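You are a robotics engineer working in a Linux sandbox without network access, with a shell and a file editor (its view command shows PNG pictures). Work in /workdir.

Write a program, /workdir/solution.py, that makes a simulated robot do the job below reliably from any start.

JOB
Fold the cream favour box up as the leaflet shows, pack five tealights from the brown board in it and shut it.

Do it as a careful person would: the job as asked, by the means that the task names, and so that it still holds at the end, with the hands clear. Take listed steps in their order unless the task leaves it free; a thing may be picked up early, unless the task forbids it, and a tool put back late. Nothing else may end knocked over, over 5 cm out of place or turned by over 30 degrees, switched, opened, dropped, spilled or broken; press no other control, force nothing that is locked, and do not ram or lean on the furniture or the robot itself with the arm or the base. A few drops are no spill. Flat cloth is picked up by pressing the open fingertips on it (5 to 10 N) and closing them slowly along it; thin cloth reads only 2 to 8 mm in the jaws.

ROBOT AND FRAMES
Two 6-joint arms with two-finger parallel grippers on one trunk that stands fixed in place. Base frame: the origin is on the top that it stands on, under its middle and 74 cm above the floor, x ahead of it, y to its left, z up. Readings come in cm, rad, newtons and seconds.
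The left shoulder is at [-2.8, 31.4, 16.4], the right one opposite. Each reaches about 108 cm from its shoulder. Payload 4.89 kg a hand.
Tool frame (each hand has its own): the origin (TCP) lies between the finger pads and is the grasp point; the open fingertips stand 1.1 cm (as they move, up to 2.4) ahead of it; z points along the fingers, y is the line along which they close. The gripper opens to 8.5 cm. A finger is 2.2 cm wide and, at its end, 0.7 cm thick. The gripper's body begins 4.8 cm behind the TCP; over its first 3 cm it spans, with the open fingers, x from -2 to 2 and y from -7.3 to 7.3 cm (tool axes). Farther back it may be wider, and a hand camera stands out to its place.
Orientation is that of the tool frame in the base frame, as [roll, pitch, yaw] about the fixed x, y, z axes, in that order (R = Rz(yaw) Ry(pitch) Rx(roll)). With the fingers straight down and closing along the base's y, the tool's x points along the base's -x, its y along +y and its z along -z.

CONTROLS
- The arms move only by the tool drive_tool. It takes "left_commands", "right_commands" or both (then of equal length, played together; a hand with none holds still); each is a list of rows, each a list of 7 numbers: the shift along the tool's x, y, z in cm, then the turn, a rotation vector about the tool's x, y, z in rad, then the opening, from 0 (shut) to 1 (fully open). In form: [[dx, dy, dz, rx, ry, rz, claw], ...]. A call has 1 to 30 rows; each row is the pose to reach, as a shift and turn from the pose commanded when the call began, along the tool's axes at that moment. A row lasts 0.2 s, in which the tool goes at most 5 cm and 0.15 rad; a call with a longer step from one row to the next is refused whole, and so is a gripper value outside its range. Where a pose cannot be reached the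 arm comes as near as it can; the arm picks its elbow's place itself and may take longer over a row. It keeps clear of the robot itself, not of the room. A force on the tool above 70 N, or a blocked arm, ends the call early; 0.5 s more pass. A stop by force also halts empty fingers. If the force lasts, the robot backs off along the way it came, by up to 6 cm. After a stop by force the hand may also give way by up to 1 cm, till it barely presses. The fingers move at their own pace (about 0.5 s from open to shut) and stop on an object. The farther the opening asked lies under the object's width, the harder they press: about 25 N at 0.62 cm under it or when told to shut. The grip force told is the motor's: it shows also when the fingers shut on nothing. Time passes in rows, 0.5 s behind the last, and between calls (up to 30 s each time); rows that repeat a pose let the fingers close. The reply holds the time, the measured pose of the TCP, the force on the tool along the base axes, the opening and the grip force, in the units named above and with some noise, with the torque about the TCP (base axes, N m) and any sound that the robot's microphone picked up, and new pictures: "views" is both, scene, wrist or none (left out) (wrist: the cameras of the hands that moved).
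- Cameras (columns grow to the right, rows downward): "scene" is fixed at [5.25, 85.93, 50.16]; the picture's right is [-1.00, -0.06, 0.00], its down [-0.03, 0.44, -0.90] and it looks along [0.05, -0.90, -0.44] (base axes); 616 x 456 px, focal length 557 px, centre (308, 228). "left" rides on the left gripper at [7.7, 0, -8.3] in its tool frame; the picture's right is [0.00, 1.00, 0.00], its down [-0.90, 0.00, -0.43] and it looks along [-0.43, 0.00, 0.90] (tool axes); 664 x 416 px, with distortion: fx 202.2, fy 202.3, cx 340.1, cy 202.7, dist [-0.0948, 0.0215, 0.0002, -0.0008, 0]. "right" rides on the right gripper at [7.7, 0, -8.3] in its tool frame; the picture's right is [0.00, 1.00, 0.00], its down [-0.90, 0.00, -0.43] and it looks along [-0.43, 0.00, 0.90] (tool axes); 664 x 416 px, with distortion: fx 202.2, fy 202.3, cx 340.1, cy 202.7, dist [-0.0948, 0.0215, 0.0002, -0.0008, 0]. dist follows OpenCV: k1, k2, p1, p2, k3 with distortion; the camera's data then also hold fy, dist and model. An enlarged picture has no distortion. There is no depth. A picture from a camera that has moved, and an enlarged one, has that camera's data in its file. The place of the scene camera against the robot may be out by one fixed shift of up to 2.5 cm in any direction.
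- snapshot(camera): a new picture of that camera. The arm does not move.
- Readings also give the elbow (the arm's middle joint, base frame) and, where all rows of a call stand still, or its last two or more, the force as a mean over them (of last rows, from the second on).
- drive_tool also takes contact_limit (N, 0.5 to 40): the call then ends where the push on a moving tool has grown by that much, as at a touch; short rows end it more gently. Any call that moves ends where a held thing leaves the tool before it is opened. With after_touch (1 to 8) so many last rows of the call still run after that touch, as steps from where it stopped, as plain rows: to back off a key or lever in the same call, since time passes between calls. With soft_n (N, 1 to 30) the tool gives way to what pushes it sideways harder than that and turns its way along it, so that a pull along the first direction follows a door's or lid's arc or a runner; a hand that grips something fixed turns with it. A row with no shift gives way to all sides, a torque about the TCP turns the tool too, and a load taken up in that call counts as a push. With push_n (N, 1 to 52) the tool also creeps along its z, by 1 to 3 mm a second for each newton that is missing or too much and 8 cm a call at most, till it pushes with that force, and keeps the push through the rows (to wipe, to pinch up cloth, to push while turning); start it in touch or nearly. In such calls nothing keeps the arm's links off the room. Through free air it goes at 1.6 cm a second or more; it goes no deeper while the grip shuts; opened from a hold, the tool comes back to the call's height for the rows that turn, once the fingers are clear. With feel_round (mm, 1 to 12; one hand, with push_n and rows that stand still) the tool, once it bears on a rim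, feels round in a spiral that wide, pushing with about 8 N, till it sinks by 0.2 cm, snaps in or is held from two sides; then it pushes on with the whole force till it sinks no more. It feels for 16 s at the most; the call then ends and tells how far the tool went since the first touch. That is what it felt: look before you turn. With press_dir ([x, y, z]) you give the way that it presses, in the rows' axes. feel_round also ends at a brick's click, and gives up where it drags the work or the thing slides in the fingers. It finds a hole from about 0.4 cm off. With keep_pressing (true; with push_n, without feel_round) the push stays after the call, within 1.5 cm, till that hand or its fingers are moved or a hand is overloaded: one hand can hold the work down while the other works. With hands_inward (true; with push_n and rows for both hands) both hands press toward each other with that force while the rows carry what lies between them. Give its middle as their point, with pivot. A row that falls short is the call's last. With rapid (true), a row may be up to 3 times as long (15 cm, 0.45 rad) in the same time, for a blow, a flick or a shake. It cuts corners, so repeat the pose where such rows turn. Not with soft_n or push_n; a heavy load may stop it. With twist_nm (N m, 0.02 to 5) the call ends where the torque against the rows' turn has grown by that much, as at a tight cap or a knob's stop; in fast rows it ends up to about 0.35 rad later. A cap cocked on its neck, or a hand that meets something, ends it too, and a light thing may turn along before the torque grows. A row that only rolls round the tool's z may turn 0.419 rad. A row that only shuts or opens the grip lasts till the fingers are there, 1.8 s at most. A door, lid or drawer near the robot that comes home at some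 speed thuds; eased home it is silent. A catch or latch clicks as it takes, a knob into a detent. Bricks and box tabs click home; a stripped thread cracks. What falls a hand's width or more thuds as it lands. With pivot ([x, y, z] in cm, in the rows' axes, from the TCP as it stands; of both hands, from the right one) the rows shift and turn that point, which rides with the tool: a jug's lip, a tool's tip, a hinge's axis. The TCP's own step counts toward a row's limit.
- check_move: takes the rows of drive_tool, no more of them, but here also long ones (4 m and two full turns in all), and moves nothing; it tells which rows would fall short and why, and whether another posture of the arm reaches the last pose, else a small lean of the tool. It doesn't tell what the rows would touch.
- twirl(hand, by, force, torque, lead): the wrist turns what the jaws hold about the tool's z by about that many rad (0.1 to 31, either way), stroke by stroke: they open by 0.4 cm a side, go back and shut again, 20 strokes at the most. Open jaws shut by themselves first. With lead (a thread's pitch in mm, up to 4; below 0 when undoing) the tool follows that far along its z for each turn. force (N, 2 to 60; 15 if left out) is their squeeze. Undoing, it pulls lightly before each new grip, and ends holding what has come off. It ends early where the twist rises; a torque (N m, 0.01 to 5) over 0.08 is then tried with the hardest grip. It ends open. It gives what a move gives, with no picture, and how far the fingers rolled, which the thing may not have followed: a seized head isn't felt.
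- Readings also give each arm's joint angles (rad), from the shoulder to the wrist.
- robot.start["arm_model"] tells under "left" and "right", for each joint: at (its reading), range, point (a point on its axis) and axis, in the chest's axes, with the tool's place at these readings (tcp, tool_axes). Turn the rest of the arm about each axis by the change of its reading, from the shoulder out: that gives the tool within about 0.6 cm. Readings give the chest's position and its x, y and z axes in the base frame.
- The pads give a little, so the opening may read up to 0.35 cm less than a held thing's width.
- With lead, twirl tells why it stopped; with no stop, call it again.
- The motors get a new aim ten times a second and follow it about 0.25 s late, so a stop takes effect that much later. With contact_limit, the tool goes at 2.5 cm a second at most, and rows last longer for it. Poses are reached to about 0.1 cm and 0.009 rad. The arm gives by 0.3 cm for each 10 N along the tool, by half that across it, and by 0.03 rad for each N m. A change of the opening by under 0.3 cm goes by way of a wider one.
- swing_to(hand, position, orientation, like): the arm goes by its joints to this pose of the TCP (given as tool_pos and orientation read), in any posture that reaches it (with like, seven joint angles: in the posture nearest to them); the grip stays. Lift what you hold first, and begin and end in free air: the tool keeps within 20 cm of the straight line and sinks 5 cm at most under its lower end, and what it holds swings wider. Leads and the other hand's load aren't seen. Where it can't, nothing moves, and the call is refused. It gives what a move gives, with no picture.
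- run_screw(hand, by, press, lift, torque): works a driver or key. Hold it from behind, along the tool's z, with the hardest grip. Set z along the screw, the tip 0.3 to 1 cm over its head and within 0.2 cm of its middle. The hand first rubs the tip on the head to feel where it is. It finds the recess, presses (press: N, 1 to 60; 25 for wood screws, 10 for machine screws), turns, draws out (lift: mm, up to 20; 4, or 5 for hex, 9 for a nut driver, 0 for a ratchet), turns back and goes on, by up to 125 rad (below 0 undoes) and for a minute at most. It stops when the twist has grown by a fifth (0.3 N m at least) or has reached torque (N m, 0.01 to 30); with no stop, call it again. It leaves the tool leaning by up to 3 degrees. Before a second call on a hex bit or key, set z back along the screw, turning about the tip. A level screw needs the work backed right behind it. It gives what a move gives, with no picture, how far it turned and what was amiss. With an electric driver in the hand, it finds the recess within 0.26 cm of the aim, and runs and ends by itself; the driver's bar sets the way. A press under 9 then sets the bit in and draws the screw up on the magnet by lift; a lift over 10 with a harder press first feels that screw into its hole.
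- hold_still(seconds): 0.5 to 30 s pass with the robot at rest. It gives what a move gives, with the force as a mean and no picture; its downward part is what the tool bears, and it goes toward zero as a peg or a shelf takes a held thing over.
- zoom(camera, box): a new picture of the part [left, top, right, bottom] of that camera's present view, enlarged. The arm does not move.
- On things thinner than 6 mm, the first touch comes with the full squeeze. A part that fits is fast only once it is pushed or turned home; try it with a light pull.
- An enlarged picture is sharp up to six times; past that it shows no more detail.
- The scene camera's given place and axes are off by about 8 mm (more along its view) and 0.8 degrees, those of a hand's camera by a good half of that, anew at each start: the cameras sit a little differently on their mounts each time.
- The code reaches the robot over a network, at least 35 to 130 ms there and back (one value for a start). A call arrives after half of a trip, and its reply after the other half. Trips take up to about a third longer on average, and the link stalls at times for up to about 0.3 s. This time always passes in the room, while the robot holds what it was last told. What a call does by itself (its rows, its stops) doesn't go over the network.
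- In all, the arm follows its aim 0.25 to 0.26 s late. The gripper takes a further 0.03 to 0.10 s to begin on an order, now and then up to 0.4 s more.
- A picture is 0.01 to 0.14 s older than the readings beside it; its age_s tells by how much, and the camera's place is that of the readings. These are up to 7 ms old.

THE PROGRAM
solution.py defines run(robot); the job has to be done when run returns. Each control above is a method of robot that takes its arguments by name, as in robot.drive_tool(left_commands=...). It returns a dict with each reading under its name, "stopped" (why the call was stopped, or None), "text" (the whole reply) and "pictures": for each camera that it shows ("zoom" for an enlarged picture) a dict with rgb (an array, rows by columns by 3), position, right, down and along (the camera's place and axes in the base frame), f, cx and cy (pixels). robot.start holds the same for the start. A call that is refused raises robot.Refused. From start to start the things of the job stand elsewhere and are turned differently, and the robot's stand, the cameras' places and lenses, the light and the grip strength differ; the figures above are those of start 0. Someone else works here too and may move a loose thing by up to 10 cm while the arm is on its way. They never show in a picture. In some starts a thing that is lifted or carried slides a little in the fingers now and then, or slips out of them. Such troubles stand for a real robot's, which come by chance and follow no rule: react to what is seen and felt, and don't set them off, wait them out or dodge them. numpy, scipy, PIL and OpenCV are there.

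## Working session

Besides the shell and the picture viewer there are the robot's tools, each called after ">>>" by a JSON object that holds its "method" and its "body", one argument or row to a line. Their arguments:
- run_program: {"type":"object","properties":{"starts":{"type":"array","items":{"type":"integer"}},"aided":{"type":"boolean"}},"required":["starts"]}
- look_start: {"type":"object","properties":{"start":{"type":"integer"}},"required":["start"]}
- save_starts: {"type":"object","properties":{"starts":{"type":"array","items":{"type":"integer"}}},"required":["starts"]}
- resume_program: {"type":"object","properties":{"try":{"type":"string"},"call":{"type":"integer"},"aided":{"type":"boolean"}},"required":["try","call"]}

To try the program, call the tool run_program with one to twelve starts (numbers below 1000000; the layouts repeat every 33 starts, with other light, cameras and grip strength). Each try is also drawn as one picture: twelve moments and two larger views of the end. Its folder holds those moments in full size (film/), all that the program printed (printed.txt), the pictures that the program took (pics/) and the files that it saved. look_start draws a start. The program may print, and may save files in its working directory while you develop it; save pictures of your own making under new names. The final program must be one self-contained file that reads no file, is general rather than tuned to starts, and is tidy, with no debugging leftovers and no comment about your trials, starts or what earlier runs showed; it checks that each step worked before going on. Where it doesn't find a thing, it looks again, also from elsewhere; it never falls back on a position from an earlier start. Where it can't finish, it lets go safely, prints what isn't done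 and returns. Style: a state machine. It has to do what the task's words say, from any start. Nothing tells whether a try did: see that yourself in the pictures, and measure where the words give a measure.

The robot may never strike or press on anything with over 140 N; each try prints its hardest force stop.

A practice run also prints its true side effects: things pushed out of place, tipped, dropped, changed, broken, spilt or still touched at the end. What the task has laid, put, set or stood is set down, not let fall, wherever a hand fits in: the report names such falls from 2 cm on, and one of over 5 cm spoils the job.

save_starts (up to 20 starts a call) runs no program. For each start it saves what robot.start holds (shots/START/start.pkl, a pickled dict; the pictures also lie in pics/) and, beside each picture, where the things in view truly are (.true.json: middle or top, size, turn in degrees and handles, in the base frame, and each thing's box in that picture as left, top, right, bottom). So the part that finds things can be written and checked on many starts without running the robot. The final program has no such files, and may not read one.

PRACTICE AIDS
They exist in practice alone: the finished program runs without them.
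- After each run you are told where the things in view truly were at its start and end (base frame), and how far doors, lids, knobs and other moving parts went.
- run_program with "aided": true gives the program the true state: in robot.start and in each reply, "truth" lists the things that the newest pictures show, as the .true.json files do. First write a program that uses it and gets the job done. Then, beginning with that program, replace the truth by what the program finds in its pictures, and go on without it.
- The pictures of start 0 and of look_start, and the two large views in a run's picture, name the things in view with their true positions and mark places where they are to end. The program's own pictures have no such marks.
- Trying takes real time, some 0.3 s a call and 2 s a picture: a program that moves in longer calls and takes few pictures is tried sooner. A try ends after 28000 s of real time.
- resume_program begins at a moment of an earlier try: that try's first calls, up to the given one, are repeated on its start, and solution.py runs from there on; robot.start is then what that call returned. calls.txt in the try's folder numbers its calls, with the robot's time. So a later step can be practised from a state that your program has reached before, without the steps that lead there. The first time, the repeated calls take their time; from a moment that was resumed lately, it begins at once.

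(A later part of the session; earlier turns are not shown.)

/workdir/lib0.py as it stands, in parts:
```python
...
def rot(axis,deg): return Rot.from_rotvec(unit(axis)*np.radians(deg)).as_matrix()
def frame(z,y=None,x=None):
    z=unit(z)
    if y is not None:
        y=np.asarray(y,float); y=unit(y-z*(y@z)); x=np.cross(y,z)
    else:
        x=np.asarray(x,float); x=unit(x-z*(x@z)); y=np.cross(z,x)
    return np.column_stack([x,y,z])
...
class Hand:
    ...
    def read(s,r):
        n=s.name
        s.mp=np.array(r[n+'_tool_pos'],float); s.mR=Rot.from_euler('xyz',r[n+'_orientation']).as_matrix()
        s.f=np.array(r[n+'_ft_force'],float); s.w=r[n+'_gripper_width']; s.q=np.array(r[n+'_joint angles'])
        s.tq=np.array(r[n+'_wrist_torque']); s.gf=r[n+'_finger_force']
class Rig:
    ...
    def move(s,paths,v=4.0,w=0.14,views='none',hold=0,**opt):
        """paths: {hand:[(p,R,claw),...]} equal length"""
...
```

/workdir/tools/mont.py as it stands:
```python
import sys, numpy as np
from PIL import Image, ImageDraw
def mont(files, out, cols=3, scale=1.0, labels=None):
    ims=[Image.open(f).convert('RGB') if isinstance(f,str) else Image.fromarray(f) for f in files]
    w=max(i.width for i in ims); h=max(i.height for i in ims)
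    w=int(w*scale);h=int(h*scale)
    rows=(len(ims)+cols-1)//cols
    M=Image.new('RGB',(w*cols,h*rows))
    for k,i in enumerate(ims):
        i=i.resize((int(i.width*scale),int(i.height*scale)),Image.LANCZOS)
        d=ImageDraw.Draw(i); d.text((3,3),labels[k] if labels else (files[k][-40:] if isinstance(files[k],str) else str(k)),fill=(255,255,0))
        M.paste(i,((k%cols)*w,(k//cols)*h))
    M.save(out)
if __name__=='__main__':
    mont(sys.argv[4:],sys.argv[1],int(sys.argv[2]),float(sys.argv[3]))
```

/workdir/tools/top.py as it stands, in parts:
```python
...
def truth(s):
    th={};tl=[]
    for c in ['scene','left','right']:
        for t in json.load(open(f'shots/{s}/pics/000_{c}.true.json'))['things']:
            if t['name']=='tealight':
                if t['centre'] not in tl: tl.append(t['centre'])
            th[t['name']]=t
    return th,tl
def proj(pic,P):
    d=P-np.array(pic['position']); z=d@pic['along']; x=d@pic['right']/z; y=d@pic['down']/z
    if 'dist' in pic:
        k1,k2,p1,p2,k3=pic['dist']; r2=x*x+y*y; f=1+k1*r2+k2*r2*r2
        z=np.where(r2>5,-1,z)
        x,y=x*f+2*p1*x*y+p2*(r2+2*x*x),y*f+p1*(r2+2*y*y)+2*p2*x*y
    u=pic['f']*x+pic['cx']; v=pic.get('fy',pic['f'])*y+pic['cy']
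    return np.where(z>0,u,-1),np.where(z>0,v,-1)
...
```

View /workdir/tmp/m1.png

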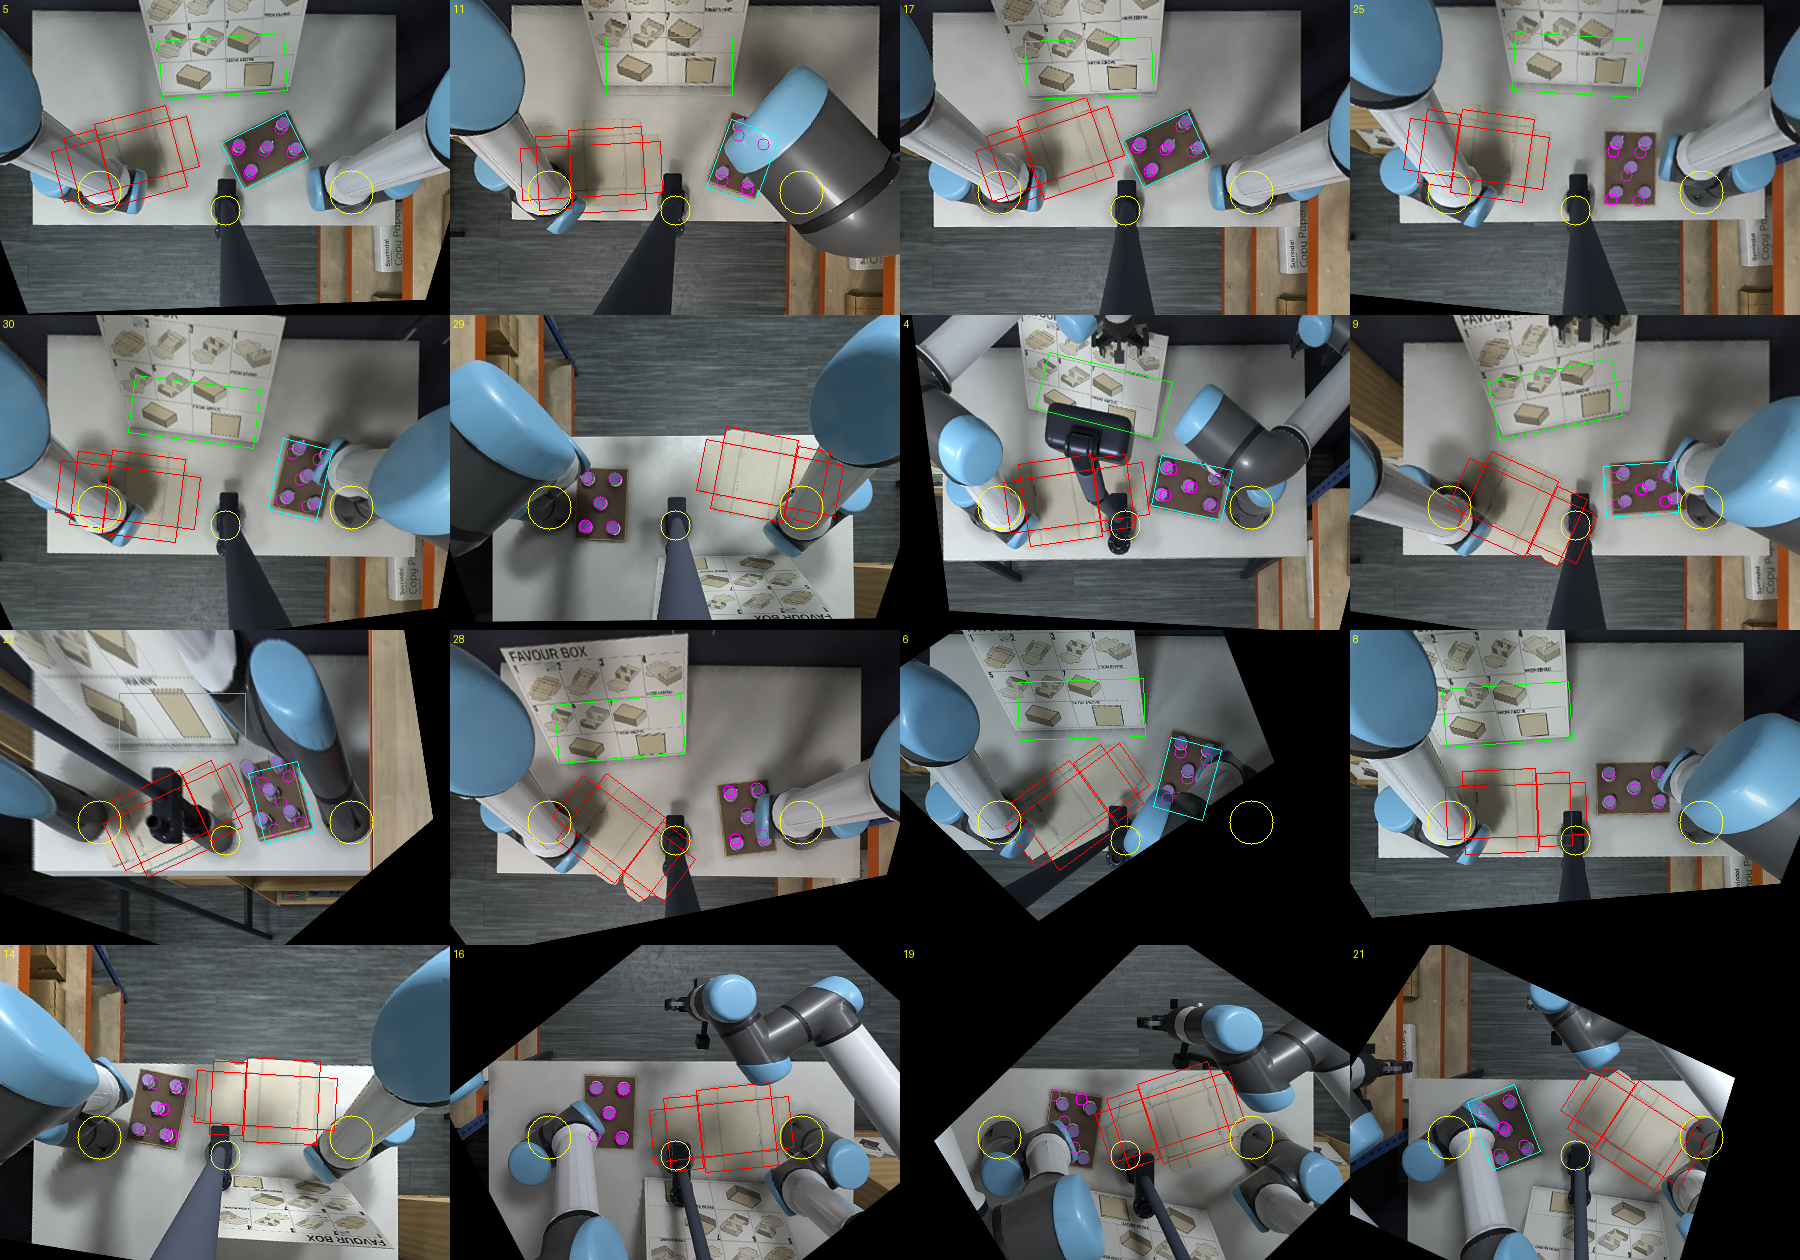

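```bash
cd /workdir; python3 tools/mont.py tmp/m1.png 3 1 runs/004_start1/pics/00[1-6]_zoom.png
```

```text
(no output)
```

View /workdir/tmp/m1.png

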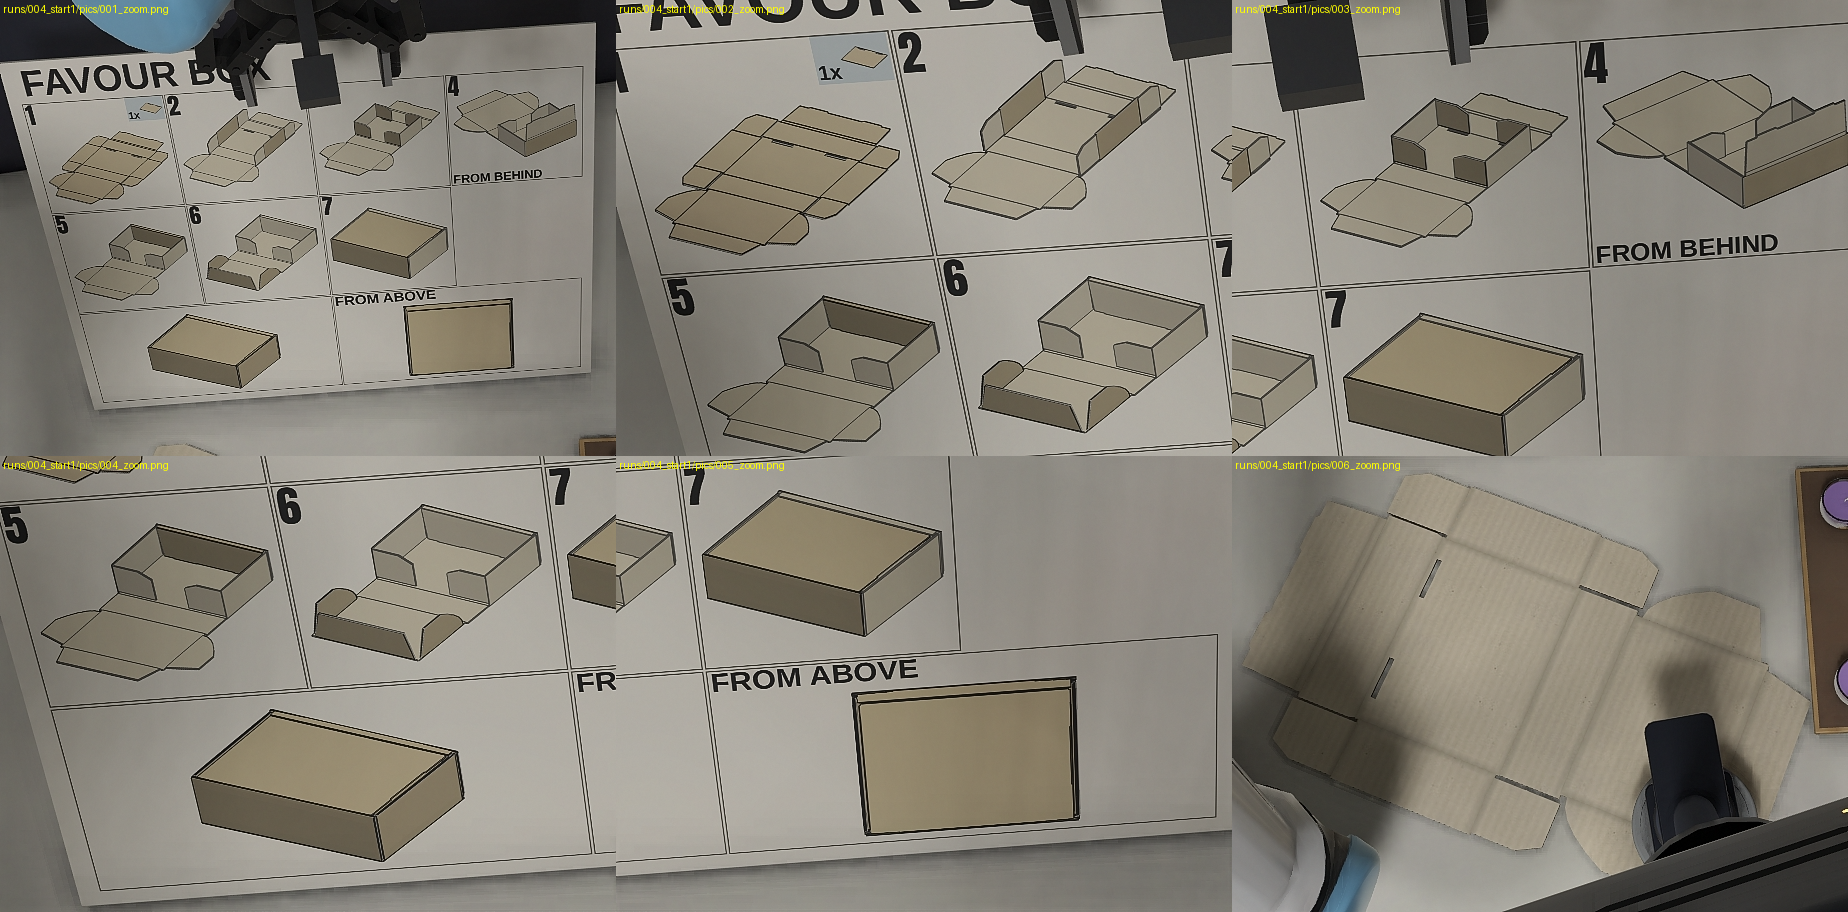

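```bash
cd /workdir; python3 - <<'E'
import pickle,numpy as np,json,sys
sys.path.insert(0,'tools')
from top import truth
out={}
for s in range(33):
    d=pickle.load(open(f'shots/{s}/start.pkl','rb'))
    th,tl=truth(s)
    m=d['arm_model']
    print(s,m['left']['point'][0],m['right']['point'][0],d['chest position'],np.round(d['pictures']['scene']['position'],0), np.round(np.array(tl)[:,:2]).astype(int).tolist() if 'brown board' not in th else '')
E
grep -l check_move -r runs/*/calls.txt | head
```

```text
0 [6.0, 42.0, 0.0] [6.0, -42.0, 0.0] [0.0, 0.01, 16.38] [ 5. 86. 50.] 
1 [6.0, 42.0, 0.0] [6.0, -42.0, 0.0] [-0.03, -0.01, 16.4] [-12.   1. 108.] [[8, -25], [24, -27], [17, -21], [9, -16], [25, -18]]
2 [6.0, 42.0, 0.0] [6.0, -42.0, 0.0] [0.0, -0.0, 16.4] [  6. 128.  50.] [[18, -24], [19, -15]]
3 [6.0, 42.0, 0.0] [6.0, -42.0, 0.0] [-0.02, -0.0, 16.39] [-46. 100. 140.] [[18, -12], [19, -30], [11, -26], [26, -16], [18, -21]]
4 [6.0, 42.0, 0.0] [6.0, -42.0, 0.0] [-0.01, 0.01, 16.39] [-38.  -6. 140.] 
5 [6.0, 42.0, 0.0] [6.0, -42.0, 0.0] [-0.0, 0.0, 16.4] [-9.  0. 80.] 
6 [6.0, 42.0, 0.0] [6.0, -42.0, 0.0] [0.0, -0.01, 16.39] [-10. -17. 102.] 
7 [6.0, 42.0, 0.0] [6.0, -42.0, 0.0] [-0.02, -0.03, 16.39] [-9.  4. 81.] [[28, -8], [12, -16], [20, -12], [12, -7], [28, -17]]
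8 [6.0, 42.0, 0.0] [6.0, -42.0, 0.0] [-0.0, 0.02, 16.4] [-8.  1. 82.] [[12, -28], [17, -20], [12, -12], [21, -28], [21, -12]]
9 [6.0, 42.0, 0.0] [6.0, -42.0, 0.0] [-0.0, 0.01, 16.41] [-9. -1. 81.] 
10 [6.0, 42.0, 0.0] [6.0, -42.0, 0.0] [0.02, -0.0, 16.39] [-10.  -0.  80.] 
11 [6.0, 42.0, 0.0] [6.0, -42.0, 0.0] [-0.0, -0.01, 16.39] [-10.  -1.  80.] 
12 [6.0, 42.0, 0.0] [6.0, -42.0, 0.0] [-0.0, 0.0, 16.41] [-46. -62.  54.] 
13 [6.0, 42.0, 0.0] [6.0, -42.0, 0.0] [-0.0, 0.0, 16.4] [ -8.   6. 101.] 
14 [6.0, 42.0, 0.0] [6.0, -42.0, 0.0] [0.01, 0.01, 16.41] [-9. -1. 81.] [[8, 26], [24, 24], [15, 21], [6, 18], [22, 15]]
15 [6.0, 42.0, 0.0] [6.0, -42.0, 0.0] [-0.01, 0.0, 16.41] [  1. -20.  99.] 
16 [6.0, 42.0, 0.0] [6.0, -42.0, 0.0] [0.0, 0.0, 16.4] [ 44.  17. 108.] [[22, 26], [6, 27], [6, 18], [14, 22], [22, 17]]
17 [6.0, 42.0, 0.0] [6.0, -42.0, 0.0] [0.0, -0.0, 16.4] [-9. -0. 80.] 
18 [6.0, 42.0, 0.0] [6.0, -42.0, 0.0] [0.01, 0.01, 16.41] [-92. 213. 158.] [[28, -26], [29, -10], [20, -26]]
19 [6.0, 42.0, 0.0] [6.0, -42.0, 0.0] [-0.0, 0.01, 16.37] [ 50.  35. 111.] [[18, 15], [20, 24], [3, 17], [11, 20]]
20 [6.0, 42.0, 0.0] [6.0, -42.0, 0.0] [0.02, 0.02, 16.39] [ 81. -73.  32.] [[10, 23], [27, 16], [18, 20], [26, 25], [11, 14]]
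21 [6.0, 42.0, 0.0] [6.0, -42.0, 0.0] [0.0, -0.0, 16.39] [ 39.   2. 112.] 
22 [6.0, 42.0, 0.0] [6.0, -42.0, 0.0] [0.03, 0.01, 16.41] [-51. -66.  51.] 
23 [6.0, 42.0, 0.0] [6.0, -42.0, 0.0] [-0.0, 0.01, 16.4] [ -9.  -2. 104.] [[17, -20], [13, -12], [27, -20], [22, -28], [8, -20]]
24 [6.0, 42.0, 0.0] [6.0, -42.0, 0.0] [-0.03, -0.0, 16.4] [ 2. 87. 45.] [[23, -21], [8, -22], [22, -12], [15, -17]]
25 [6.0, 42.0, 0.0] [6.0, -42.0, 0.0] [-0.01, -0.0, 16.4] [-9. -1. 81.] [[20, -13], [3, -21], [4, -12], [19, -22], [11, -17]]
26 [6.0, 42.0, 0.0] [6.0, -42.0, 0.0] [0.0, 0.03, 16.39] [ -6.  -9. 108.] [[19, -20], [4, -11], [3, -20], [12, -16], [20, -11]]
27 [6.0, 42.0, 0.0] [6.0, -42.0, 0.0] [-0.0, -0.0, 16.4] [-47. -50.  41.] 
28 [6.0, 42.0, 0.0] [6.0, -42.0, 0.0] [0.0, 0.01, 16.39] [-8.  2. 81.] [[9, -24], [1, -29], [0, -20], [17, -27], [16, -18]]
29 [6.0, 42.0, 0.0] [6.0, -42.0, 0.0] [-0.0, 0.01, 16.4] [-9.  0. 80.] [[15, 20], [0, 30], [-1, 21], [16, 29], [8, 25]]
30 [6.0, 42.0, 0.0] [6.0, -42.0, 0.0] [0.0, -0.01, 16.4] [-10.   1.  80.] 
31 [6.0, 42.0, 0.0] [6.0, -42.0, 0.0] [-0.01, 0.01, 16.41] [-8.  2. 81.] [[3, -14], [3, -23], [11, -18], [19, -14], [19, -23]]
32 [6.0, 42.0, 0.0] [6.0, -42.0, 0.0] [-0.0, 0.01, 16.39] [-8.  2. 81.] [[15, -24], [21, -17], [24, -26], [18, -8], [27, -10]]
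```

```bash
cd /workdir; cat > kin0.py <<'E'
def nrm(v): return v/np.maximum(np.linalg.norm(v,axis=-1,keepdims=True),1e-9)
QLO=np.array([-2.96706,-1.65806,0.03491,-1.15192,-2.96706,-3.05433]); QHI=np.array([2.96706,1.95477,2.86234,4.76475,2.96706,3.05433])
def ik(side,p,R,flip=1):
    """side +1 right, -1 left. returns q (n,6), ok"""
    M=np.array([1,side,1.]); p=p*M; zt=R[...,2]*M; xt=R[...,0]*M
    C=p-24.2*zt-[6,-42,16.4]; r=np.hypot(C[...,0],C[...,1])
    q1=np.arctan2(C[...,1],C[...,0])-np.arcsin(np.minimum(13.4/r,1))
    d=np.stack([np.cos(q1),np.sin(q1),0*q1],-1); n=np.cross(Z,d)
    q5=flip*np.arccos(np.clip((zt*n).sum(-1),-1,1)); a=flip*nrm(np.cross(zt,n))
    phi=np.arctan2(-a[...,2],(a*d).sum(-1)); W=C-10*a; u=(W*d).sum(-1); h=W[...,2]
    c=(u*u+h*h-42.5**2-39.2**2)/(2*42.5*39.2); q3=np.arccos(np.clip(c,-1,1))
    q2=np.arctan2(u,h)-np.arctan2(39.2*np.sin(q3),42.5+39.2*np.cos(q3))
    q4=(q2+q3-phi+1.335)%(2*np.pi)-1.335
    q6=np.arctan2((np.cross(-a,xt)*zt).sum(-1),(-a*xt).sum(-1))
    q=np.stack([q1,q2,q3,q4,q5,q6],-1)
    return q,(r>13.4)&(abs(c)<1)&(q>QLO).all(-1)&(q<QHI).all(-1)
def links(side,q):
    q1,q2,q3,q4,q5,q6=[q[...,i,None] for i in range(6)]
    d=np.concatenate([np.cos(q1),np.sin(q1),0*q1],-1); n=np.cross(Z,d)
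    B=np.array([6,-42,16.4])+0*d; u=np.sin(q2)*d+np.cos(q2)*Z; f=np.sin(q2+q3)*d+np.cos(q2+q3)*Z
    phi=q2+q3-q4; a=np.cos(phi)*d-np.sin(phi)*Z; b=-np.sin(phi)*d-np.cos(phi)*Z
    zt=b*np.sin(q5)+n*np.cos(q5); xt=-a*np.cos(q6)-np.cross(zt,a)*np.sin(q6)
    S=B+13.8*n; E=B+0.7*n+42.5*u; W=E+39.2*f; V=W+12.7*n; C=V+10*a
    seg=[(B-10*Z,B+2*Z),(S-10*n,S+2*n),(S,S+40*u),(E+2*n,E+14*n),(E+f,E+39*f),(W-2*n,W+12*n),(V-a,V+11*a),(C-2*zt,C+6*zt),(C+6*zt,C+13*zt)]
    M=np.array([1,side,1.]); zt=zt*M; xt=xt*M
    return np.stack([np.stack(s,-2) for s in seg],-3)*M, C*M+24.2*zt, np.stack([xt,np.cross(zt,xt),zt],-1)
LR=np.array([6,6,5,5.5,3.8,4,4,4,4.]); LN='base shoulder upper elbow fore w1 w2 w3 body'.split()
def segdist(A,B):
    """A (...,2,3), B (...,2,3) broadcast"""
    p,q=A[...,0,:],B[...,0,:]; u=A[...,1,:]-p; v=B[...,1,:]-q; w=p-q
    dot=lambda x,y:(x*y).sum(-1)
    a,b,c,d,e=dot(u,u)+1e-9,dot(u,v),dot(v,v)+1e-9,dot(u,w),dot(v,w)
    s=np.clip((b*e-c*d)/(a*c-b*b+1e-9),0,1); t=np.clip((b*s+e)/c,0,1); s=np.clip((b*t-d)/a,0,1)
    return np.linalg.norm(w+s[...,None]*u-t[...,None]*v,axis=-1)
E
cat > e5.py <<'E'
def run(robot):
    g=Rig(robot); L,Rt=g.L,g.Rt
    for h,s in ((L,-1),(Rt,1)):
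        q,ok=ik(s,h.mp,h.mR); print(q,ok,h.q, links(s,q)[1],h.mp)
    D=frame(-Z,x=[-1,0,0])
    g.move({L:[(L.p+[0,0,12],None,0),([35,60,40],D,0)],Rt:[(Rt.p+[0,0,12],None,0),([35,-25,35],D,0)]})
    def chk(h,path):
        k={h.name+'_commands':[[*map(float,h.R.T@(p-h.p)),*map(float,Rot.from_matrix(h.R.T@R).as_rotvec()),h.claw] for p,R in path]}
        return robot.check_move(**k)
    r=chk(Rt,[(np.array([35-a*1.5,-25+a*1.0,35-a]),D) for a in range(1,31)])
    print({k:v for k,v in r.items() if k!='pictures'})
    r=chk(Rt,[(np.array([35-a*0.8,-25-a*0.5,35-a]),D) for a in range(1,31)])
    print({k:v for k,v in r.items() if k!='pictures'})
E
cat lib0.py kin0.py e5.py > solution.py
```

```text
(no output)
```

>>> {"method": "run_program", "body": {
  "starts": [14],
  "aided": true
}}

```text
start 14: the program ran to its end; ended at 3 s after 3 calls; force stops 0; side effects: none; picture: runs/021_start14/film.png
truly, at the start (base frame, cm): cream favour box middle [17.9, -19.0, 0.2], turned -3.0 degrees; tealight middle [8.1, 26.5, 1.9], turned 113.0 degrees; cream favour box inside top [17.9, -18.9, 0.3], turned -3.0 degrees; tealight middle [23.8, 23.5, 1.9], turned 62.0 degrees; tealight middle [15.1, 20.6, 1.9], turned 79.0 degrees; tealight middle [6.4, 17.7, 1.9], turned 96.0 degrees; tealight middle [22.1, 14.7, 1.9], turned 45.0 degrees; cream favour box right lid wing middle [29.1, -1.2, 0.2], turned to 0.0 degrees (shut 90.0, open 0.0); cream favour box right back ear middle [29.7, -10.4, 0.2], turned to 0.0 degrees (shut 90.0, open 0.0); cream favour box right side middle [29.2, -19.7, 0.2], turned to -0.0 degrees (shut 90.0, open 0.0); cream favour box lid middle [18.9, -0.9, 0.2], turned to -0.0 degrees (shut 90.0, open 0.0); cream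 favour box lid flap middle [19.4, 7.4, 0.2], turned to 0.0 degrees (shut 90.0, open 0.0); cream favour box back wall middle [18.4, -9.7, 0.2], turned to -0.0 degrees (shut 90.0, open 0.0); large taped parcel middle [30.0, 83.0, 9.0], turned 178.0 degrees; cream favour box right front ear middle [28.6, -28.9, 0.2], turned to -0.0 degrees (shut 90.0, open 0.0)
truly, at the end (base frame, cm): cream favour box middle [17.9, -19.0, 0.2], turned -3.0 degrees; tealight middle [8.1, 26.5, 1.9], turned 113.0 degrees; cream favour box inside top [17.9, -18.9, 0.3], turned -3.0 degrees; tealight middle [23.8, 23.5, 1.9], turned 62.0 degrees; tealight middle [15.1, 20.6, 1.9], turned 79.0 degrees; tealight middle [6.4, 17.7, 1.9], turned 96.0 degrees; tealight middle [22.1, 14.7, 1.9], turned 45.0 degrees; cream favour box right front ear middle [28.6, -28.9, 0.2], turned to -0.0 degrees (shut 90.0, open 0.0); cream favour box right side middle [29.2, -19.7, 0.2], turned to -0.0 degrees (shut 90.0, open 0.0); cream favour box right back ear middle [29.7, -10.4, 0.2], turned to 0.0 degrees (shut 90.0, open 0.0); large taped parcel middle [30.0, 83.0, 9.0], turned 178.0 degrees; cream favour box front wall middle [17.3, -28.3, 0.2], turned to -0.0 degrees (shut 90.0, open 0.0); cream favour box wall top middle [17.2, -31.3, 0.2], turned to -0.0 degrees (shut 90.0, open 0.0); cream favour box inner wall middle [17.0, -34.3, 0.2], turned to -0.0 degrees (shut 90.0, open 0.0); cream favour box back wall middle [18.4, -9.7, 0.2], turned to -0.0 degrees (shut 90.0, open 0.0); cream favour box right lid wing middle [29.1, -1.2, 0.2], turned to 0.0 degrees (shut 90.0, open 0.0)
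truly, parts that move: cream favour box right lid wing turns from 90 (shut) to 0 (open) degrees: 0 at the start, 0 to 0 on the way, 0 at the end; cream favour box right back ear turns from 90 (shut) to 0 (open) degrees: 0 at the start, 0 to 0 on the way, 0 at the end; cream favour box right side turns from 90 (shut) to 0 (open) degrees: -0 at the start, -0 to -0 on the way, -0 at the end; cream favour box lid turns from 90 (shut) to 0 (open) degrees: -0 at the start, -0 to -0 on the way, -0 at the end; cream favour box lid flap turns from 90 (shut) to 0 (open) degrees: 0 at the start, 0 to 0 on the way, 0 at the end; cream favour box back wall turns from 90 (shut) to 0 (open) degrees: -0 at the start, -0 to -0 on the way, -0 at the end; cream favour box right front ear turns from 90 (shut) to 0 (open) degrees: -0 at the start, -0 to -0 on the way, -0 at the end; cream favour box front wall turns from 90 (shut) to 0 (open) degrees: -0 at the start, -0 to -0 on the way, -0 at the end
ot_top_z': [0.0, 0.3]}, {'name': 'tealight', 'centre': [8.1, 26.5, 1.9], 'size': [4.2, 4.2, 2.0], 'yaw': 113.0, 'tilt': 0, 'foot_top_z': [0.9, 2.9]}, {'name': 'cream favour box inside', 'top': [17.9, -18.9, 0.3], 'size': [14.6, 9.6], 'yaw': -3.0}, {'name': 'tealight', 'centre': [23.8, 23.5, 1.9], 'size': [4.2, 4.2, 2.0], 'yaw': 62.0, 'tilt': 0, 'foot_top_z': [0.9, 2.9]}, {'name': 'tealight', 'centre': [15.1, 20.6, 1.9], 'size': [4.2, 4.2, 2.0], 'yaw': 79.0, 'tilt': 0, 'foot_top_z': [0.9, 2.9]}, {'name': 'tealight', 'centre': [6.4, 17.7, 1.9], 'size': [4.2, 4.2, 2.0], 'yaw': 96.0, 'tilt': 0, 'foot_top_z': [0.9, 2.9]}, {'name': 'tealight', 'centre': [22.1, 14.7, 1.9], 'size': [4.2, 4.2, 2.0], 'yaw': 45.0, 'tilt': 0, 'foot_top_z': [0.9, 2.9]}, {'name': 'cream favour box right front ear', 'centre':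 [28.6, -28.9, 0.2], 'handles': [[28.1, -31.2, 0.2]], 'moves': 'turns', 'axis': [-1.0, 0.06, 0.0], 'pivot': [28.9, -26.0, 0.2], 'now': -0.0, 'shut_open': [90.0, 0.0]}, {'name': 'cream favour box right side', 'centre': [29.2, -19.7, 0.2], 'moves': 'turns', 'axis': [-0.06, -1.0, 0.0], 'pivot': [26.5, -19.5, 0.2], 'now': -0.0, 'shut_open': [90.0, 0.0]}, {'name': 'cream favour box right back ear', 'centre': [29.7, -10.4, 0.2], 'handles': [[29.4, -8.2, 0.2]], 'moves': 'turns', 'axis': [1.0, -0.06, 0.0], 'pivot': [29.6, -13.4, 0.2], 'now': 0.0, 'shut_open': [90.0, 0.0]}, {'name': 'large taped parcel', 'centre': [30.0, 83.0, 9.0], 'size': [16.9, 22.4, 6.3], 'yaw': 178.0, 'tilt': 0, 'foot_top_z': [5.8, 12.1]}, {'name': 'cream favour box front wall', 'centre': [17.3, -28.3, 0.2], 'moves': 'turns', 'axis': [-1.0, 0.06, 0.0], 'pivot': [17.5, -25.7, 0.2], 'now': -0.0, 'shut_open': [90.0, 0.0]}, {'name': 'cream favour box wall top', 'centre': [17.2, -31.3, 0.2], 'moves': 'turns', 'axis': [-1.0, 0.06, 0.0], 'pivot': [17.2, -31.0, 0.2], 'now': -0.0, 'shut_open': [90.0, 0.0]}, {'name': 'cream favour box inner wall', 'centre': [17.0, -34.3, 0.2], 'handles': [[16.9, -36.1, 0.2]], 'moves': 'turns', 'axis': [-1.0, 0.06, 0.0], 'pivot': [17.1, -31.7, 0.2], 'now': -0.0, 'shut_open': [90.0, 0.0]}, {'name': 'cream favour box back wall', 'centre': [18.4, -9.7, 0.2], 'moves': 'turns', 'axis': [1.0, -0.06, 0.0], 'pivot': [18.3, -12.4, 0.2], 'now': -0.0, 'shut_open': [90.0, 0.0]}, {'name': 'cream favour box right lid wing', 'centre': [29.1, -1.2, 0.2], 'handles': [[30.9, 0.0, 0.2]], 'moves': 'turns', 'axis': [-0.06, -1.0, 0.0], 'pivot': [27.1, -1.4, 0.2], 'now': 0.0, 'shut_open': [90.0, 0.0]}]}
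```

```bash
cd /workdir; cut -c1-1100 runs/021_start14/printed.txt
```

```text
[-0.68 -0.42  1.91  1.49  1.57 -0.68] True [-0.68 -0.42  0.    1.91  1.49  1.57 -0.68] [39.2  51.53 34.16] [39.2  51.53 34.16]
[0.57 0.23 1.58 1.8  1.57 0.57] True [0.57 0.23 0.   1.57 1.8  1.57 0.57] [47.45  0.39 24.63] [47.45  0.39 24.63]
{'stopped': None, 'text': "right hand would fall short: row 23, 24, 25, 26, 27, 28, 29, 30 (row 23: the arm would meet the robot's body; short by 2.0 cm and 0.0 rad; no clear posture reaches the last pose from here; it does with the tool turned by [-0.524, 0.0, 0.0] rad about the base axes)", 'right hand would fall short': "row 23, 24, 25, 26, 27, 28, 29, 30 (row 23: the arm would meet the robot's body; short by 2.0 cm and 0.0 rad; no clear posture reaches the last pose from here; it does with the tool turned by [-0.524, 0.0, 0.0] rad about the base axes)", 'truth': [{'name': 'cream favour box', 'centre': [17.9, -19.0, 0.2], 'size': [17.3, 13.3, 0.3], 'yaw': -3.0, 'tilt': 0, 'foot_top_z': [0.0, 0.3]}, {'name': 'tealight', 'centre': [8.1, 26.5, 1.9], 'size': [4.2, 4.2, 2.0], 'yaw': 113.0, 'tilt': 0, 'foot_top_z': [0.9, 2.9]}, {'name': 'cream favour box inside', 'top': [17.9, -18.9, 0.3], 'size': [14.6, 9.6], 'yaw': -3.0}, {'name': 'tealight', 'centre': [23.8, 23.5, 1.9], 'size': [4.2, 4.2, 2.0], 'yaw': 62.0, 'tilt': 0, 'foot_top_z': [0.9, 2.9]}, {'name': 'tealight', 'centre': [15.1, 2
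{'stopped': None, 'text': "right hand would fall short: row 18, 19, 20, 21, 22, 23, 24, 25, 26, 27, 28, 29, 30 (row 18: the arm would meet the robot's body; short by 0.5 cm and 0.0 rad; no clear posture reaches the last pose from here)", 'right hand would fall short': "row 18, 19, 20, 21, 22, 23, 24, 25, 26, 27, 28, 29, 30 (row 18: the arm would meet the robot's body; short by 0.5 cm and 0.0 rad; no clear posture reaches the last pose from here)", 'truth': [{'name': 'cream favour box', 'centre': [17.9, -19.0, 0.2], 'size': [17.3, 13.3, 0.3], 'yaw': -3.0, 'tilt': 0, 'foot_top_z': [0.0, 0.3]}, {'name': 'tealight', 'centre': [8.1, 26.5, 1.9], 'size': [4.2, 4.2, 2.0], 'yaw': 113.0, 'tilt': 0, 'foot_top_z': [0.9, 2.9]}, {'name': 'cream favour box inside', 'top': [17.9, -18.9, 0.3], 'size': [14.6, 9.6], 'yaw': -3.0}, {'name': 'tealight', 'centre': [23.8, 23.5, 1.9], 'size': [4.2, 4.2, 2.0], 'yaw': 62.0, 'tilt': 0, 'foot_top_z': [0.9, 2.9]}, {'name': 'tealight', 'centre': [15.1, 20.6, 1.9], 'size': [4.2, 4.2, 2.0], 'yaw': 79.0, 'tilt': 0, 'foot_top_z': [0.9, 2.9]}, {'name': 'tealight', 'cen
```

```bash
cd /workdir; cat > e5.py <<'E'
import re
def run(robot):
    g=Rig(robot); L,Rt=g.L,g.Rt; rng=np.random.default_rng(1); out=[]
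    D=frame(-Z,x=[-1,0,0])
    g.move({L:[(L.p+[0,0,12],None,0),([35,60,40],D,0)],Rt:[(Rt.p+[0,0,12],None,0),([38,-25,25],D,0)]})
    def chk(h,path):
        k={h.name+'_commands':[[*map(float,h.R.T@(p-h.p)),*map(float,Rot.from_matrix(h.R.T@R).as_rotvec()),h.claw] for p,R in path]}
        t=robot.check_move(**k)['text']; m=re.search(r'\(row (\d+): ([^;]*);',t)
        return (int(m[1])-1,m[2]) if m else (None,t)
    def rR(lm=35):
        a=rng.uniform(0,360); return rot([np.cos(np.radians(a)),np.sin(np.radians(a)),0],rng.uniform(0,lm))@rot(Z,rng.uniform(-120,120))@D
    def probe(kind,A,B,R):
        for it in range(2):
            path=[(A+(B-A)*k/29,R) for k in range(30)]
            i,why=chk(Rt,path)
            if i is None or i==0: 
                if it==0: return
                break
            A,B=path[i-1][0],path[i][0]
            if np.linalg.norm(A-B)<0.7: break
        out.append(dict(kind=kind,p=A,R=R,why=why,qL=np.delete(L.q,2),wL=L.w,w=Rt.w))
    for k in range(50):
        z=rng.uniform(2,15); a=rng.uniform(-0.3,1.2); A=np.array([6+45*np.cos(a),-42+45*np.sin(a),z]); B=np.array([6,-42,z])
        probe('base',A,B,rR())
    for k in range(110):
        z=rng.uniform(2,35); B=np.array([rng.uniform(-12,2),rng.uniform(-14,22),z]); A=B+[30,0,0]
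        probe('pole',A,B,rR())
    for P,Rl in (([20,8,12],D),([22,5,12],rot([1,0,0],-25)@rot(Z,90)@D),([18,12,12],rot([0,1,0],20)@rot(Z,-90)@D)):
        g.move({L:[([35,20,30],None,0),(P,Rl,0)]},hold=2)
        for k in range(50):
            B=np.array(P)+[rng.uniform(-4,12),rng.uniform(-2,6),rng.uniform(-8,8)]; A=B+[rng.uniform(0,15),-28,0]
            probe('arm',A,B,rR())
    pickle.dump(out,open('cal.pkl','wb')); print(len(out))
E
cat lib0.py kin0.py e5.py > solution.py
```

```text
(no output)
```

>>> {"method": "run_program", "body": {
  "starts": [14]
}}

```text
start 14: the program ran to its end; ended at 99 s after 547 calls; force stops 0; side effects: none; picture: runs/022_start14/film.png
truly, at the start (base frame, cm): cream favour box middle [17.9, -19.0, 0.2], turned -3.0 degrees; tealight middle [8.1, 26.5, 1.9], turned 113.0 degrees; cream favour box inside top [17.9, -18.9, 0.3], turned -3.0 degrees; tealight middle [23.8, 23.5, 1.9], turned 62.0 degrees; tealight middle [15.1, 20.6, 1.9], turned 79.0 degrees; tealight middle [6.4, 17.7, 1.9], turned 96.0 degrees; tealight middle [22.1, 14.7, 1.9], turned 45.0 degrees; cream favour box right lid wing middle [29.1, -1.2, 0.2], turned to 0.0 degrees (shut 90.0, open 0.0); cream favour box right back ear middle [29.7, -10.4, 0.2], turned to 0.0 degrees (shut 90.0, open 0.0); cream favour box right side middle [29.2, -19.7, 0.2], turned to -0.0 degrees (shut 90.0, open 0.0); cream favour box lid middle [18.9, -0.9, 0.2], turned to -0.0 degrees (shut 90.0, open 0.0); cream favour box lid flap middle [19.4, 7.4, 0.2], turned to 0.0 degrees (shut 90.0, open 0.0); cream favour box back wall middle [18.4, -9.7, 0.2], turned to -0.0 degrees (shut 90.0, open 0.0); large taped parcel middle [30.0, 83.0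, 9.0], turned 178.0 degrees; cream favour box right front ear middle [28.6, -28.9, 0.2], turned to -0.0 degrees (shut 90.0, open 0.0)
truly, at the end (base frame, cm): cream favour box middle [17.9, -19.0, 0.2], turned -3.0 degrees; tealight middle [8.1, 26.5, 1.9], turned 113.0 degrees; cream favour box inside top [17.9, -18.9, 0.3], turned -3.0 degrees; tealight middle [23.8, 23.5, 1.9], turned 62.0 degrees; tealight middle [15.1, 20.6, 1.9], turned 79.0 degrees; tealight middle [6.4, 17.7, 1.9], turned 96.0 degrees; tealight middle [22.1, 14.7, 1.9], turned 45.0 degrees; cream favour box lid flap middle [19.4, 7.4, 0.2], turned to 0.0 degrees (shut 90.0, open 0.0); brown board middle [15.1, 20.6, 0.5], turned 79.0 degrees; cream favour box lid middle [18.9, -0.9, 0.2], turned to -0.0 degrees (shut 90.0, open 0.0); cream favour box left lid wing middle [8.8, -0.1, 0.2], turned to 0.0 degrees (shut 90.0, open 0.0); cream favour box right lid wing middle [29.1, -1.2, 0.2], turned to 0.0 degrees (shut 90.0, open 0.0); cream favour box back wall middle [18.4, -9.7, 0.2], turned to -0.0 degrees (shut 90.0, open 0.0); cream favour box left back ear middle [7.1, -9.1, 0.2], turned to 0.0 degrees (shut 90.0, open 0.0); cream favour box right side middle [29.2, -19.7, 0.2], turned to -0.0 degrees (shut 90.0, open 0.0); cream favour box right front ear middle [28.6, -28.9, 0.2], turned to -0.0 degrees (shut 90.0, open 0.0)
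truly, parts that move: cream favour box right lid wing turns from 90 (shut) to 0 (open) degrees: 0 at the start, 0 to 0 on the way, 0 at the end; cream favour box right back ear turns from 90 (shut) to 0 (open) degrees: 0 at the start, 0 to 0 on the way, 0 at the end; cream favour box right side turns from 90 (shut) to 0 (open) degrees: -0 at the start, -0 to -0 on the way, -0 at the end; cream favour box lid turns from 90 (shut) to 0 (open) degrees: -0 at the start, -0 to -0 on the way, -0 at the end; cream favour box lid flap turns from 90 (shut) to 0 (open) degrees: 0 at the start, 0 to 0 on the way, 0 at the end; cream favour box back wall turns from 90 (shut) to 0 (open) degrees: -0 at the start, -0 to -0 on the way, -0 at the end; cream favour box right front ear turns from 90 (shut) to 0 (open) degrees: -0 at the start, -0 to -0 on the way, -0 at the end; cream favour box front wall turns from 90 (shut) to 0 (open) degrees: -0 at the start, -0 to -0 on the way, -0 at the end
232
```

```bash
cd /workdir; cat > tmp/cal.py <<'E'
exec(open('lib0.py').read()); exec(open('kin0.py').read())
import collections
D=pickle.load(open('runs/022_start14/cal.pkl','rb'))
print(collections.Counter((d['kind'],d['why']) for d in D))
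def caps(side,q,w):
    S,p,R=links(side,q)
    ex=[([0,0,-11],[0,0,-8]),([7.7,0,-9.5],[7.7,0,-9]),([0,0,-4],[0,0,1.5])]
    E=np.array([[p+R@a,p+R@b] for a,b in ex])
    return np.concatenate([S,E]),np.r_[LR,4,3,1.5]
N=LN+['palm','cam','fing']
for kind in ('base','arm'):
  res=collections.defaultdict(list)
  for d in D:
    if d['kind']!=kind or 'meet' not in d['why']: continue
    q,ok=ik(1,d['p'],d['R']); A,r=caps(1,q,0)
    if kind=='base':
        M=segdist(A[:3,None],A[None,5:])-r[:3,None]-r[None,5:]; i,j=np.unravel_index(M.argmin(),M.shape); j2=j+5
    else:
        B,_=caps(-1,d['qL'],0); M=segdist(A[:,None],B[None])-r[:,None]-r[None]; i,j=np.unravel_index(M.argmin(),M.shape); j2=j
    res[N[i],N[j2]].append(round(float(M[i,j]),1))
  for k,v in res.items(): print(kind,k,sorted(v))
res=collections.defaultdict(list)
for d in D:
    if d['kind']!='pole' or 'meet' not in d['why']: continue
    q,ok=ik(1,d['p'],d['R']); A,r=caps(1,q,0)
    P=np.array([[[0,0,0],[0,0,80.]]]); M=segdist(A,P)-r; i=M.argmin()
    t=np.linspace(0,1,30)[:,None]; pts=A[i,0]*(1-t)+A[i,1]*t; c=pts[np.hypot(*pts[:,:2].T).argmin()]
    res[N[i]].append((int(c[2]),int(np.degrees(np.arctan2(c[1],c[0]))),round(float(M[i]),1)))
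for k,v in res.items(): print(k,sorted(v))
E
python3 tmp/cal.py
```

```text
Counter({('arm', 'the arm would meet the other arm'): 102, ('pole', "the arm would meet the robot's body"): 51, ('base', "the arm would meet the robot's body"): 49, ('pole', 'the arm would meet the other arm'): 9, ('pole', 'joint 6 at its end (1 is at the shoulder)'): 8, ('arm', 'every row is in reach'): 7, ('pole', 'every row is in reach'): 4, ('base', 'every row is in reach'): 1, ('arm', 'joint 6 at its end (1 is at the shoulder)'): 1})
base ('shoulder', 'cam') [-0.3, -0.1, 0.1, 0.2, 0.3, 0.5, 0.5, 0.5, 0.6, 0.7, 0.8, 1.0, 1.1, 1.3, 1.3, 1.4, 2.0, 2.3, 2.3, 2.5, 3.9, 4.1]
base ('shoulder', 'palm') [3.1, 3.3, 3.4, 4.1, 4.1, 4.2, 4.3, 5.0]
base ('base', 'w1') [3.2, 3.3, 3.4, 3.4, 3.4, 3.4, 3.4, 3.5, 3.5, 3.5, 3.5, 3.8]
base ('shoulder', 'w2') [3.8]
base ('upper', 'w2') [3.5, 3.5, 3.6]
base ('shoulder', 'fing') [1.0, 3.5, 3.8]
arm ('palm', 'palm') [-4.7, -4.6, -4.5, -4.5, -2.8, -2.2, -2.0, -1.7, -0.8]
arm ('w3', 'w2') [-1.2, -1.1, -1.1, -0.9, -0.6, -0.6, -0.3, -0.3, -0.1, -0.1]
arm ('cam', 'w1') [2.4]
arm ('w2', 'w2') [-1.6, -1.4, -1.4, -1.3, -1.3, -1.2, -1.2, -1.2, -1.2, -1.2, -1.1, -0.7, -0.7, -0.6, 0.2, 0.3]
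arm ('body', 'palm') [-4.0, -3.4, -1.6, -1.2, -1.1, -1.1, -0.9, -0.6]
arm ('cam', 'body') [-4.4, -4.1, -3.7, -3.3, -2.7, -2.7, -2.2, -1.4]
arm ('cam', 'palm') [-5.4, -4.3, -3.3, -2.6, -2.2, -0.9, -0.4, -0.2]
arm ('fing', 'palm') [-2.8, -2.7, -2.2, -1.8, -0.7]
arm ('palm', 'body') [-3.1, -1.0, -0.9]
arm ('body', 'w2') [-1.1, 0.9]
arm ('body', 'body') [-0.9, -0.8, -0.7, -0.6, -0.6]
arm ('w2', 'body') [-0.4, -0.4]
arm ('cam', 'w3') [-1.6, -0.7, 0.2]
arm ('cam', 'cam') [-3.5, -3.5, -2.8]
arm ('w2', 'w3') [-1.0, -1.0, -0.9, -0.3]
arm ('w3', 'cam') [-1.8, -1.7, -1.5, -1.4, -1.2]
arm ('palm', 'cam') [-5.2, -2.5]
arm ('cam', 'fing') [-3.4, -2.3, -1.9]
arm ('body', 'cam') [-5.4, -1.3]
arm ('w2', 'cam') [-0.7, -0.7]
arm ('body', 'w3') [-0.5]
w2 [(20, 23, -0.1), (22, -16, -1.4), (25, 27, -1.7), (28, -16, -2.7), (28, -13, -2.8), (33, 79, -1.4), (33, 88, -4.0), (34, -86, -1.0), (34, -15, -0.5), (34, 6, -3.5), (36, -176, -3.3), (36, -19, -3.3), (36, 98, -0.3), (37, -163, -3.7), (37, -12, 2.8), (37, 171, -3.1), (37, 176, -3.2), (41, -17, -0.5), (41, 149, -3.5), (42, -31, -1.5), (44, 174, -1.2), (45, -8, -2.0), (46, 176, -2.4), (50, -9, 6.7), (51, 24, 15.3), (52, -9, -3.0), (52, 177, 0.5), (53, -137, 1.1), (54, -4, 7.3), (58, 7, 12.9)]
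palm [(12, -30, 3.1), (14, 13, 3.7), (15, -70, 3.4), (22, 6, 1.3), (25, -94, 2.6), (28, 4, -0.2), (30, -40, -0.7), (33, -80, 1.0), (35, -113, 2.8)]
cam [(11, 14, 0.1), (12, -20, 0.1), (12, 46, 4.1), (14, 36, -1.1), (20, -70, -2.0), (25, -113, -0.4), (25, 152, -2.6), (38, 173, 1.0)]
fing [(11, -1, 0.8), (12, -22, 1.0), (15, 53, 0.2), (24, -124, 0.3)]
body [(23, -39, -1.3), (27, -54, -1.4)]
w1 [(38, -102, -3.9)]
elbow [(52, -81, 10.1), (54, -82, 13.7), (55, -84, 14.0), (55, -80, 14.1)]
w3 [(40, -145, -2.4), (46, 12, -1.0)]
```

```bash
cd /workdir; cat > tmp/pole.py <<'E'
import sys,pickle,numpy as np,cv2
sys.path.insert(0,'tools')
from top import proj
from mont import mont
ims=[]
for s in (20,27,2,12,18,3):
    pic=pickle.load(open(f'shots/{s}/start.pkl','rb'))['pictures']['scene']; im=pic['rgb'].copy()
    for x in (-10,0,10):
      for z in range(0,81,10):
        u,v=proj(pic,np.array([x,0,z*1.])); cv2.circle(im,(int(u),int(v)),2,(255,0,0) if x==0 else (0,255,0),-1)
    ims.append(im)
mont(ims,'tmp/m1.png',3,1)
E
python3 tmp/pole.py
```

```text
(no output)
```

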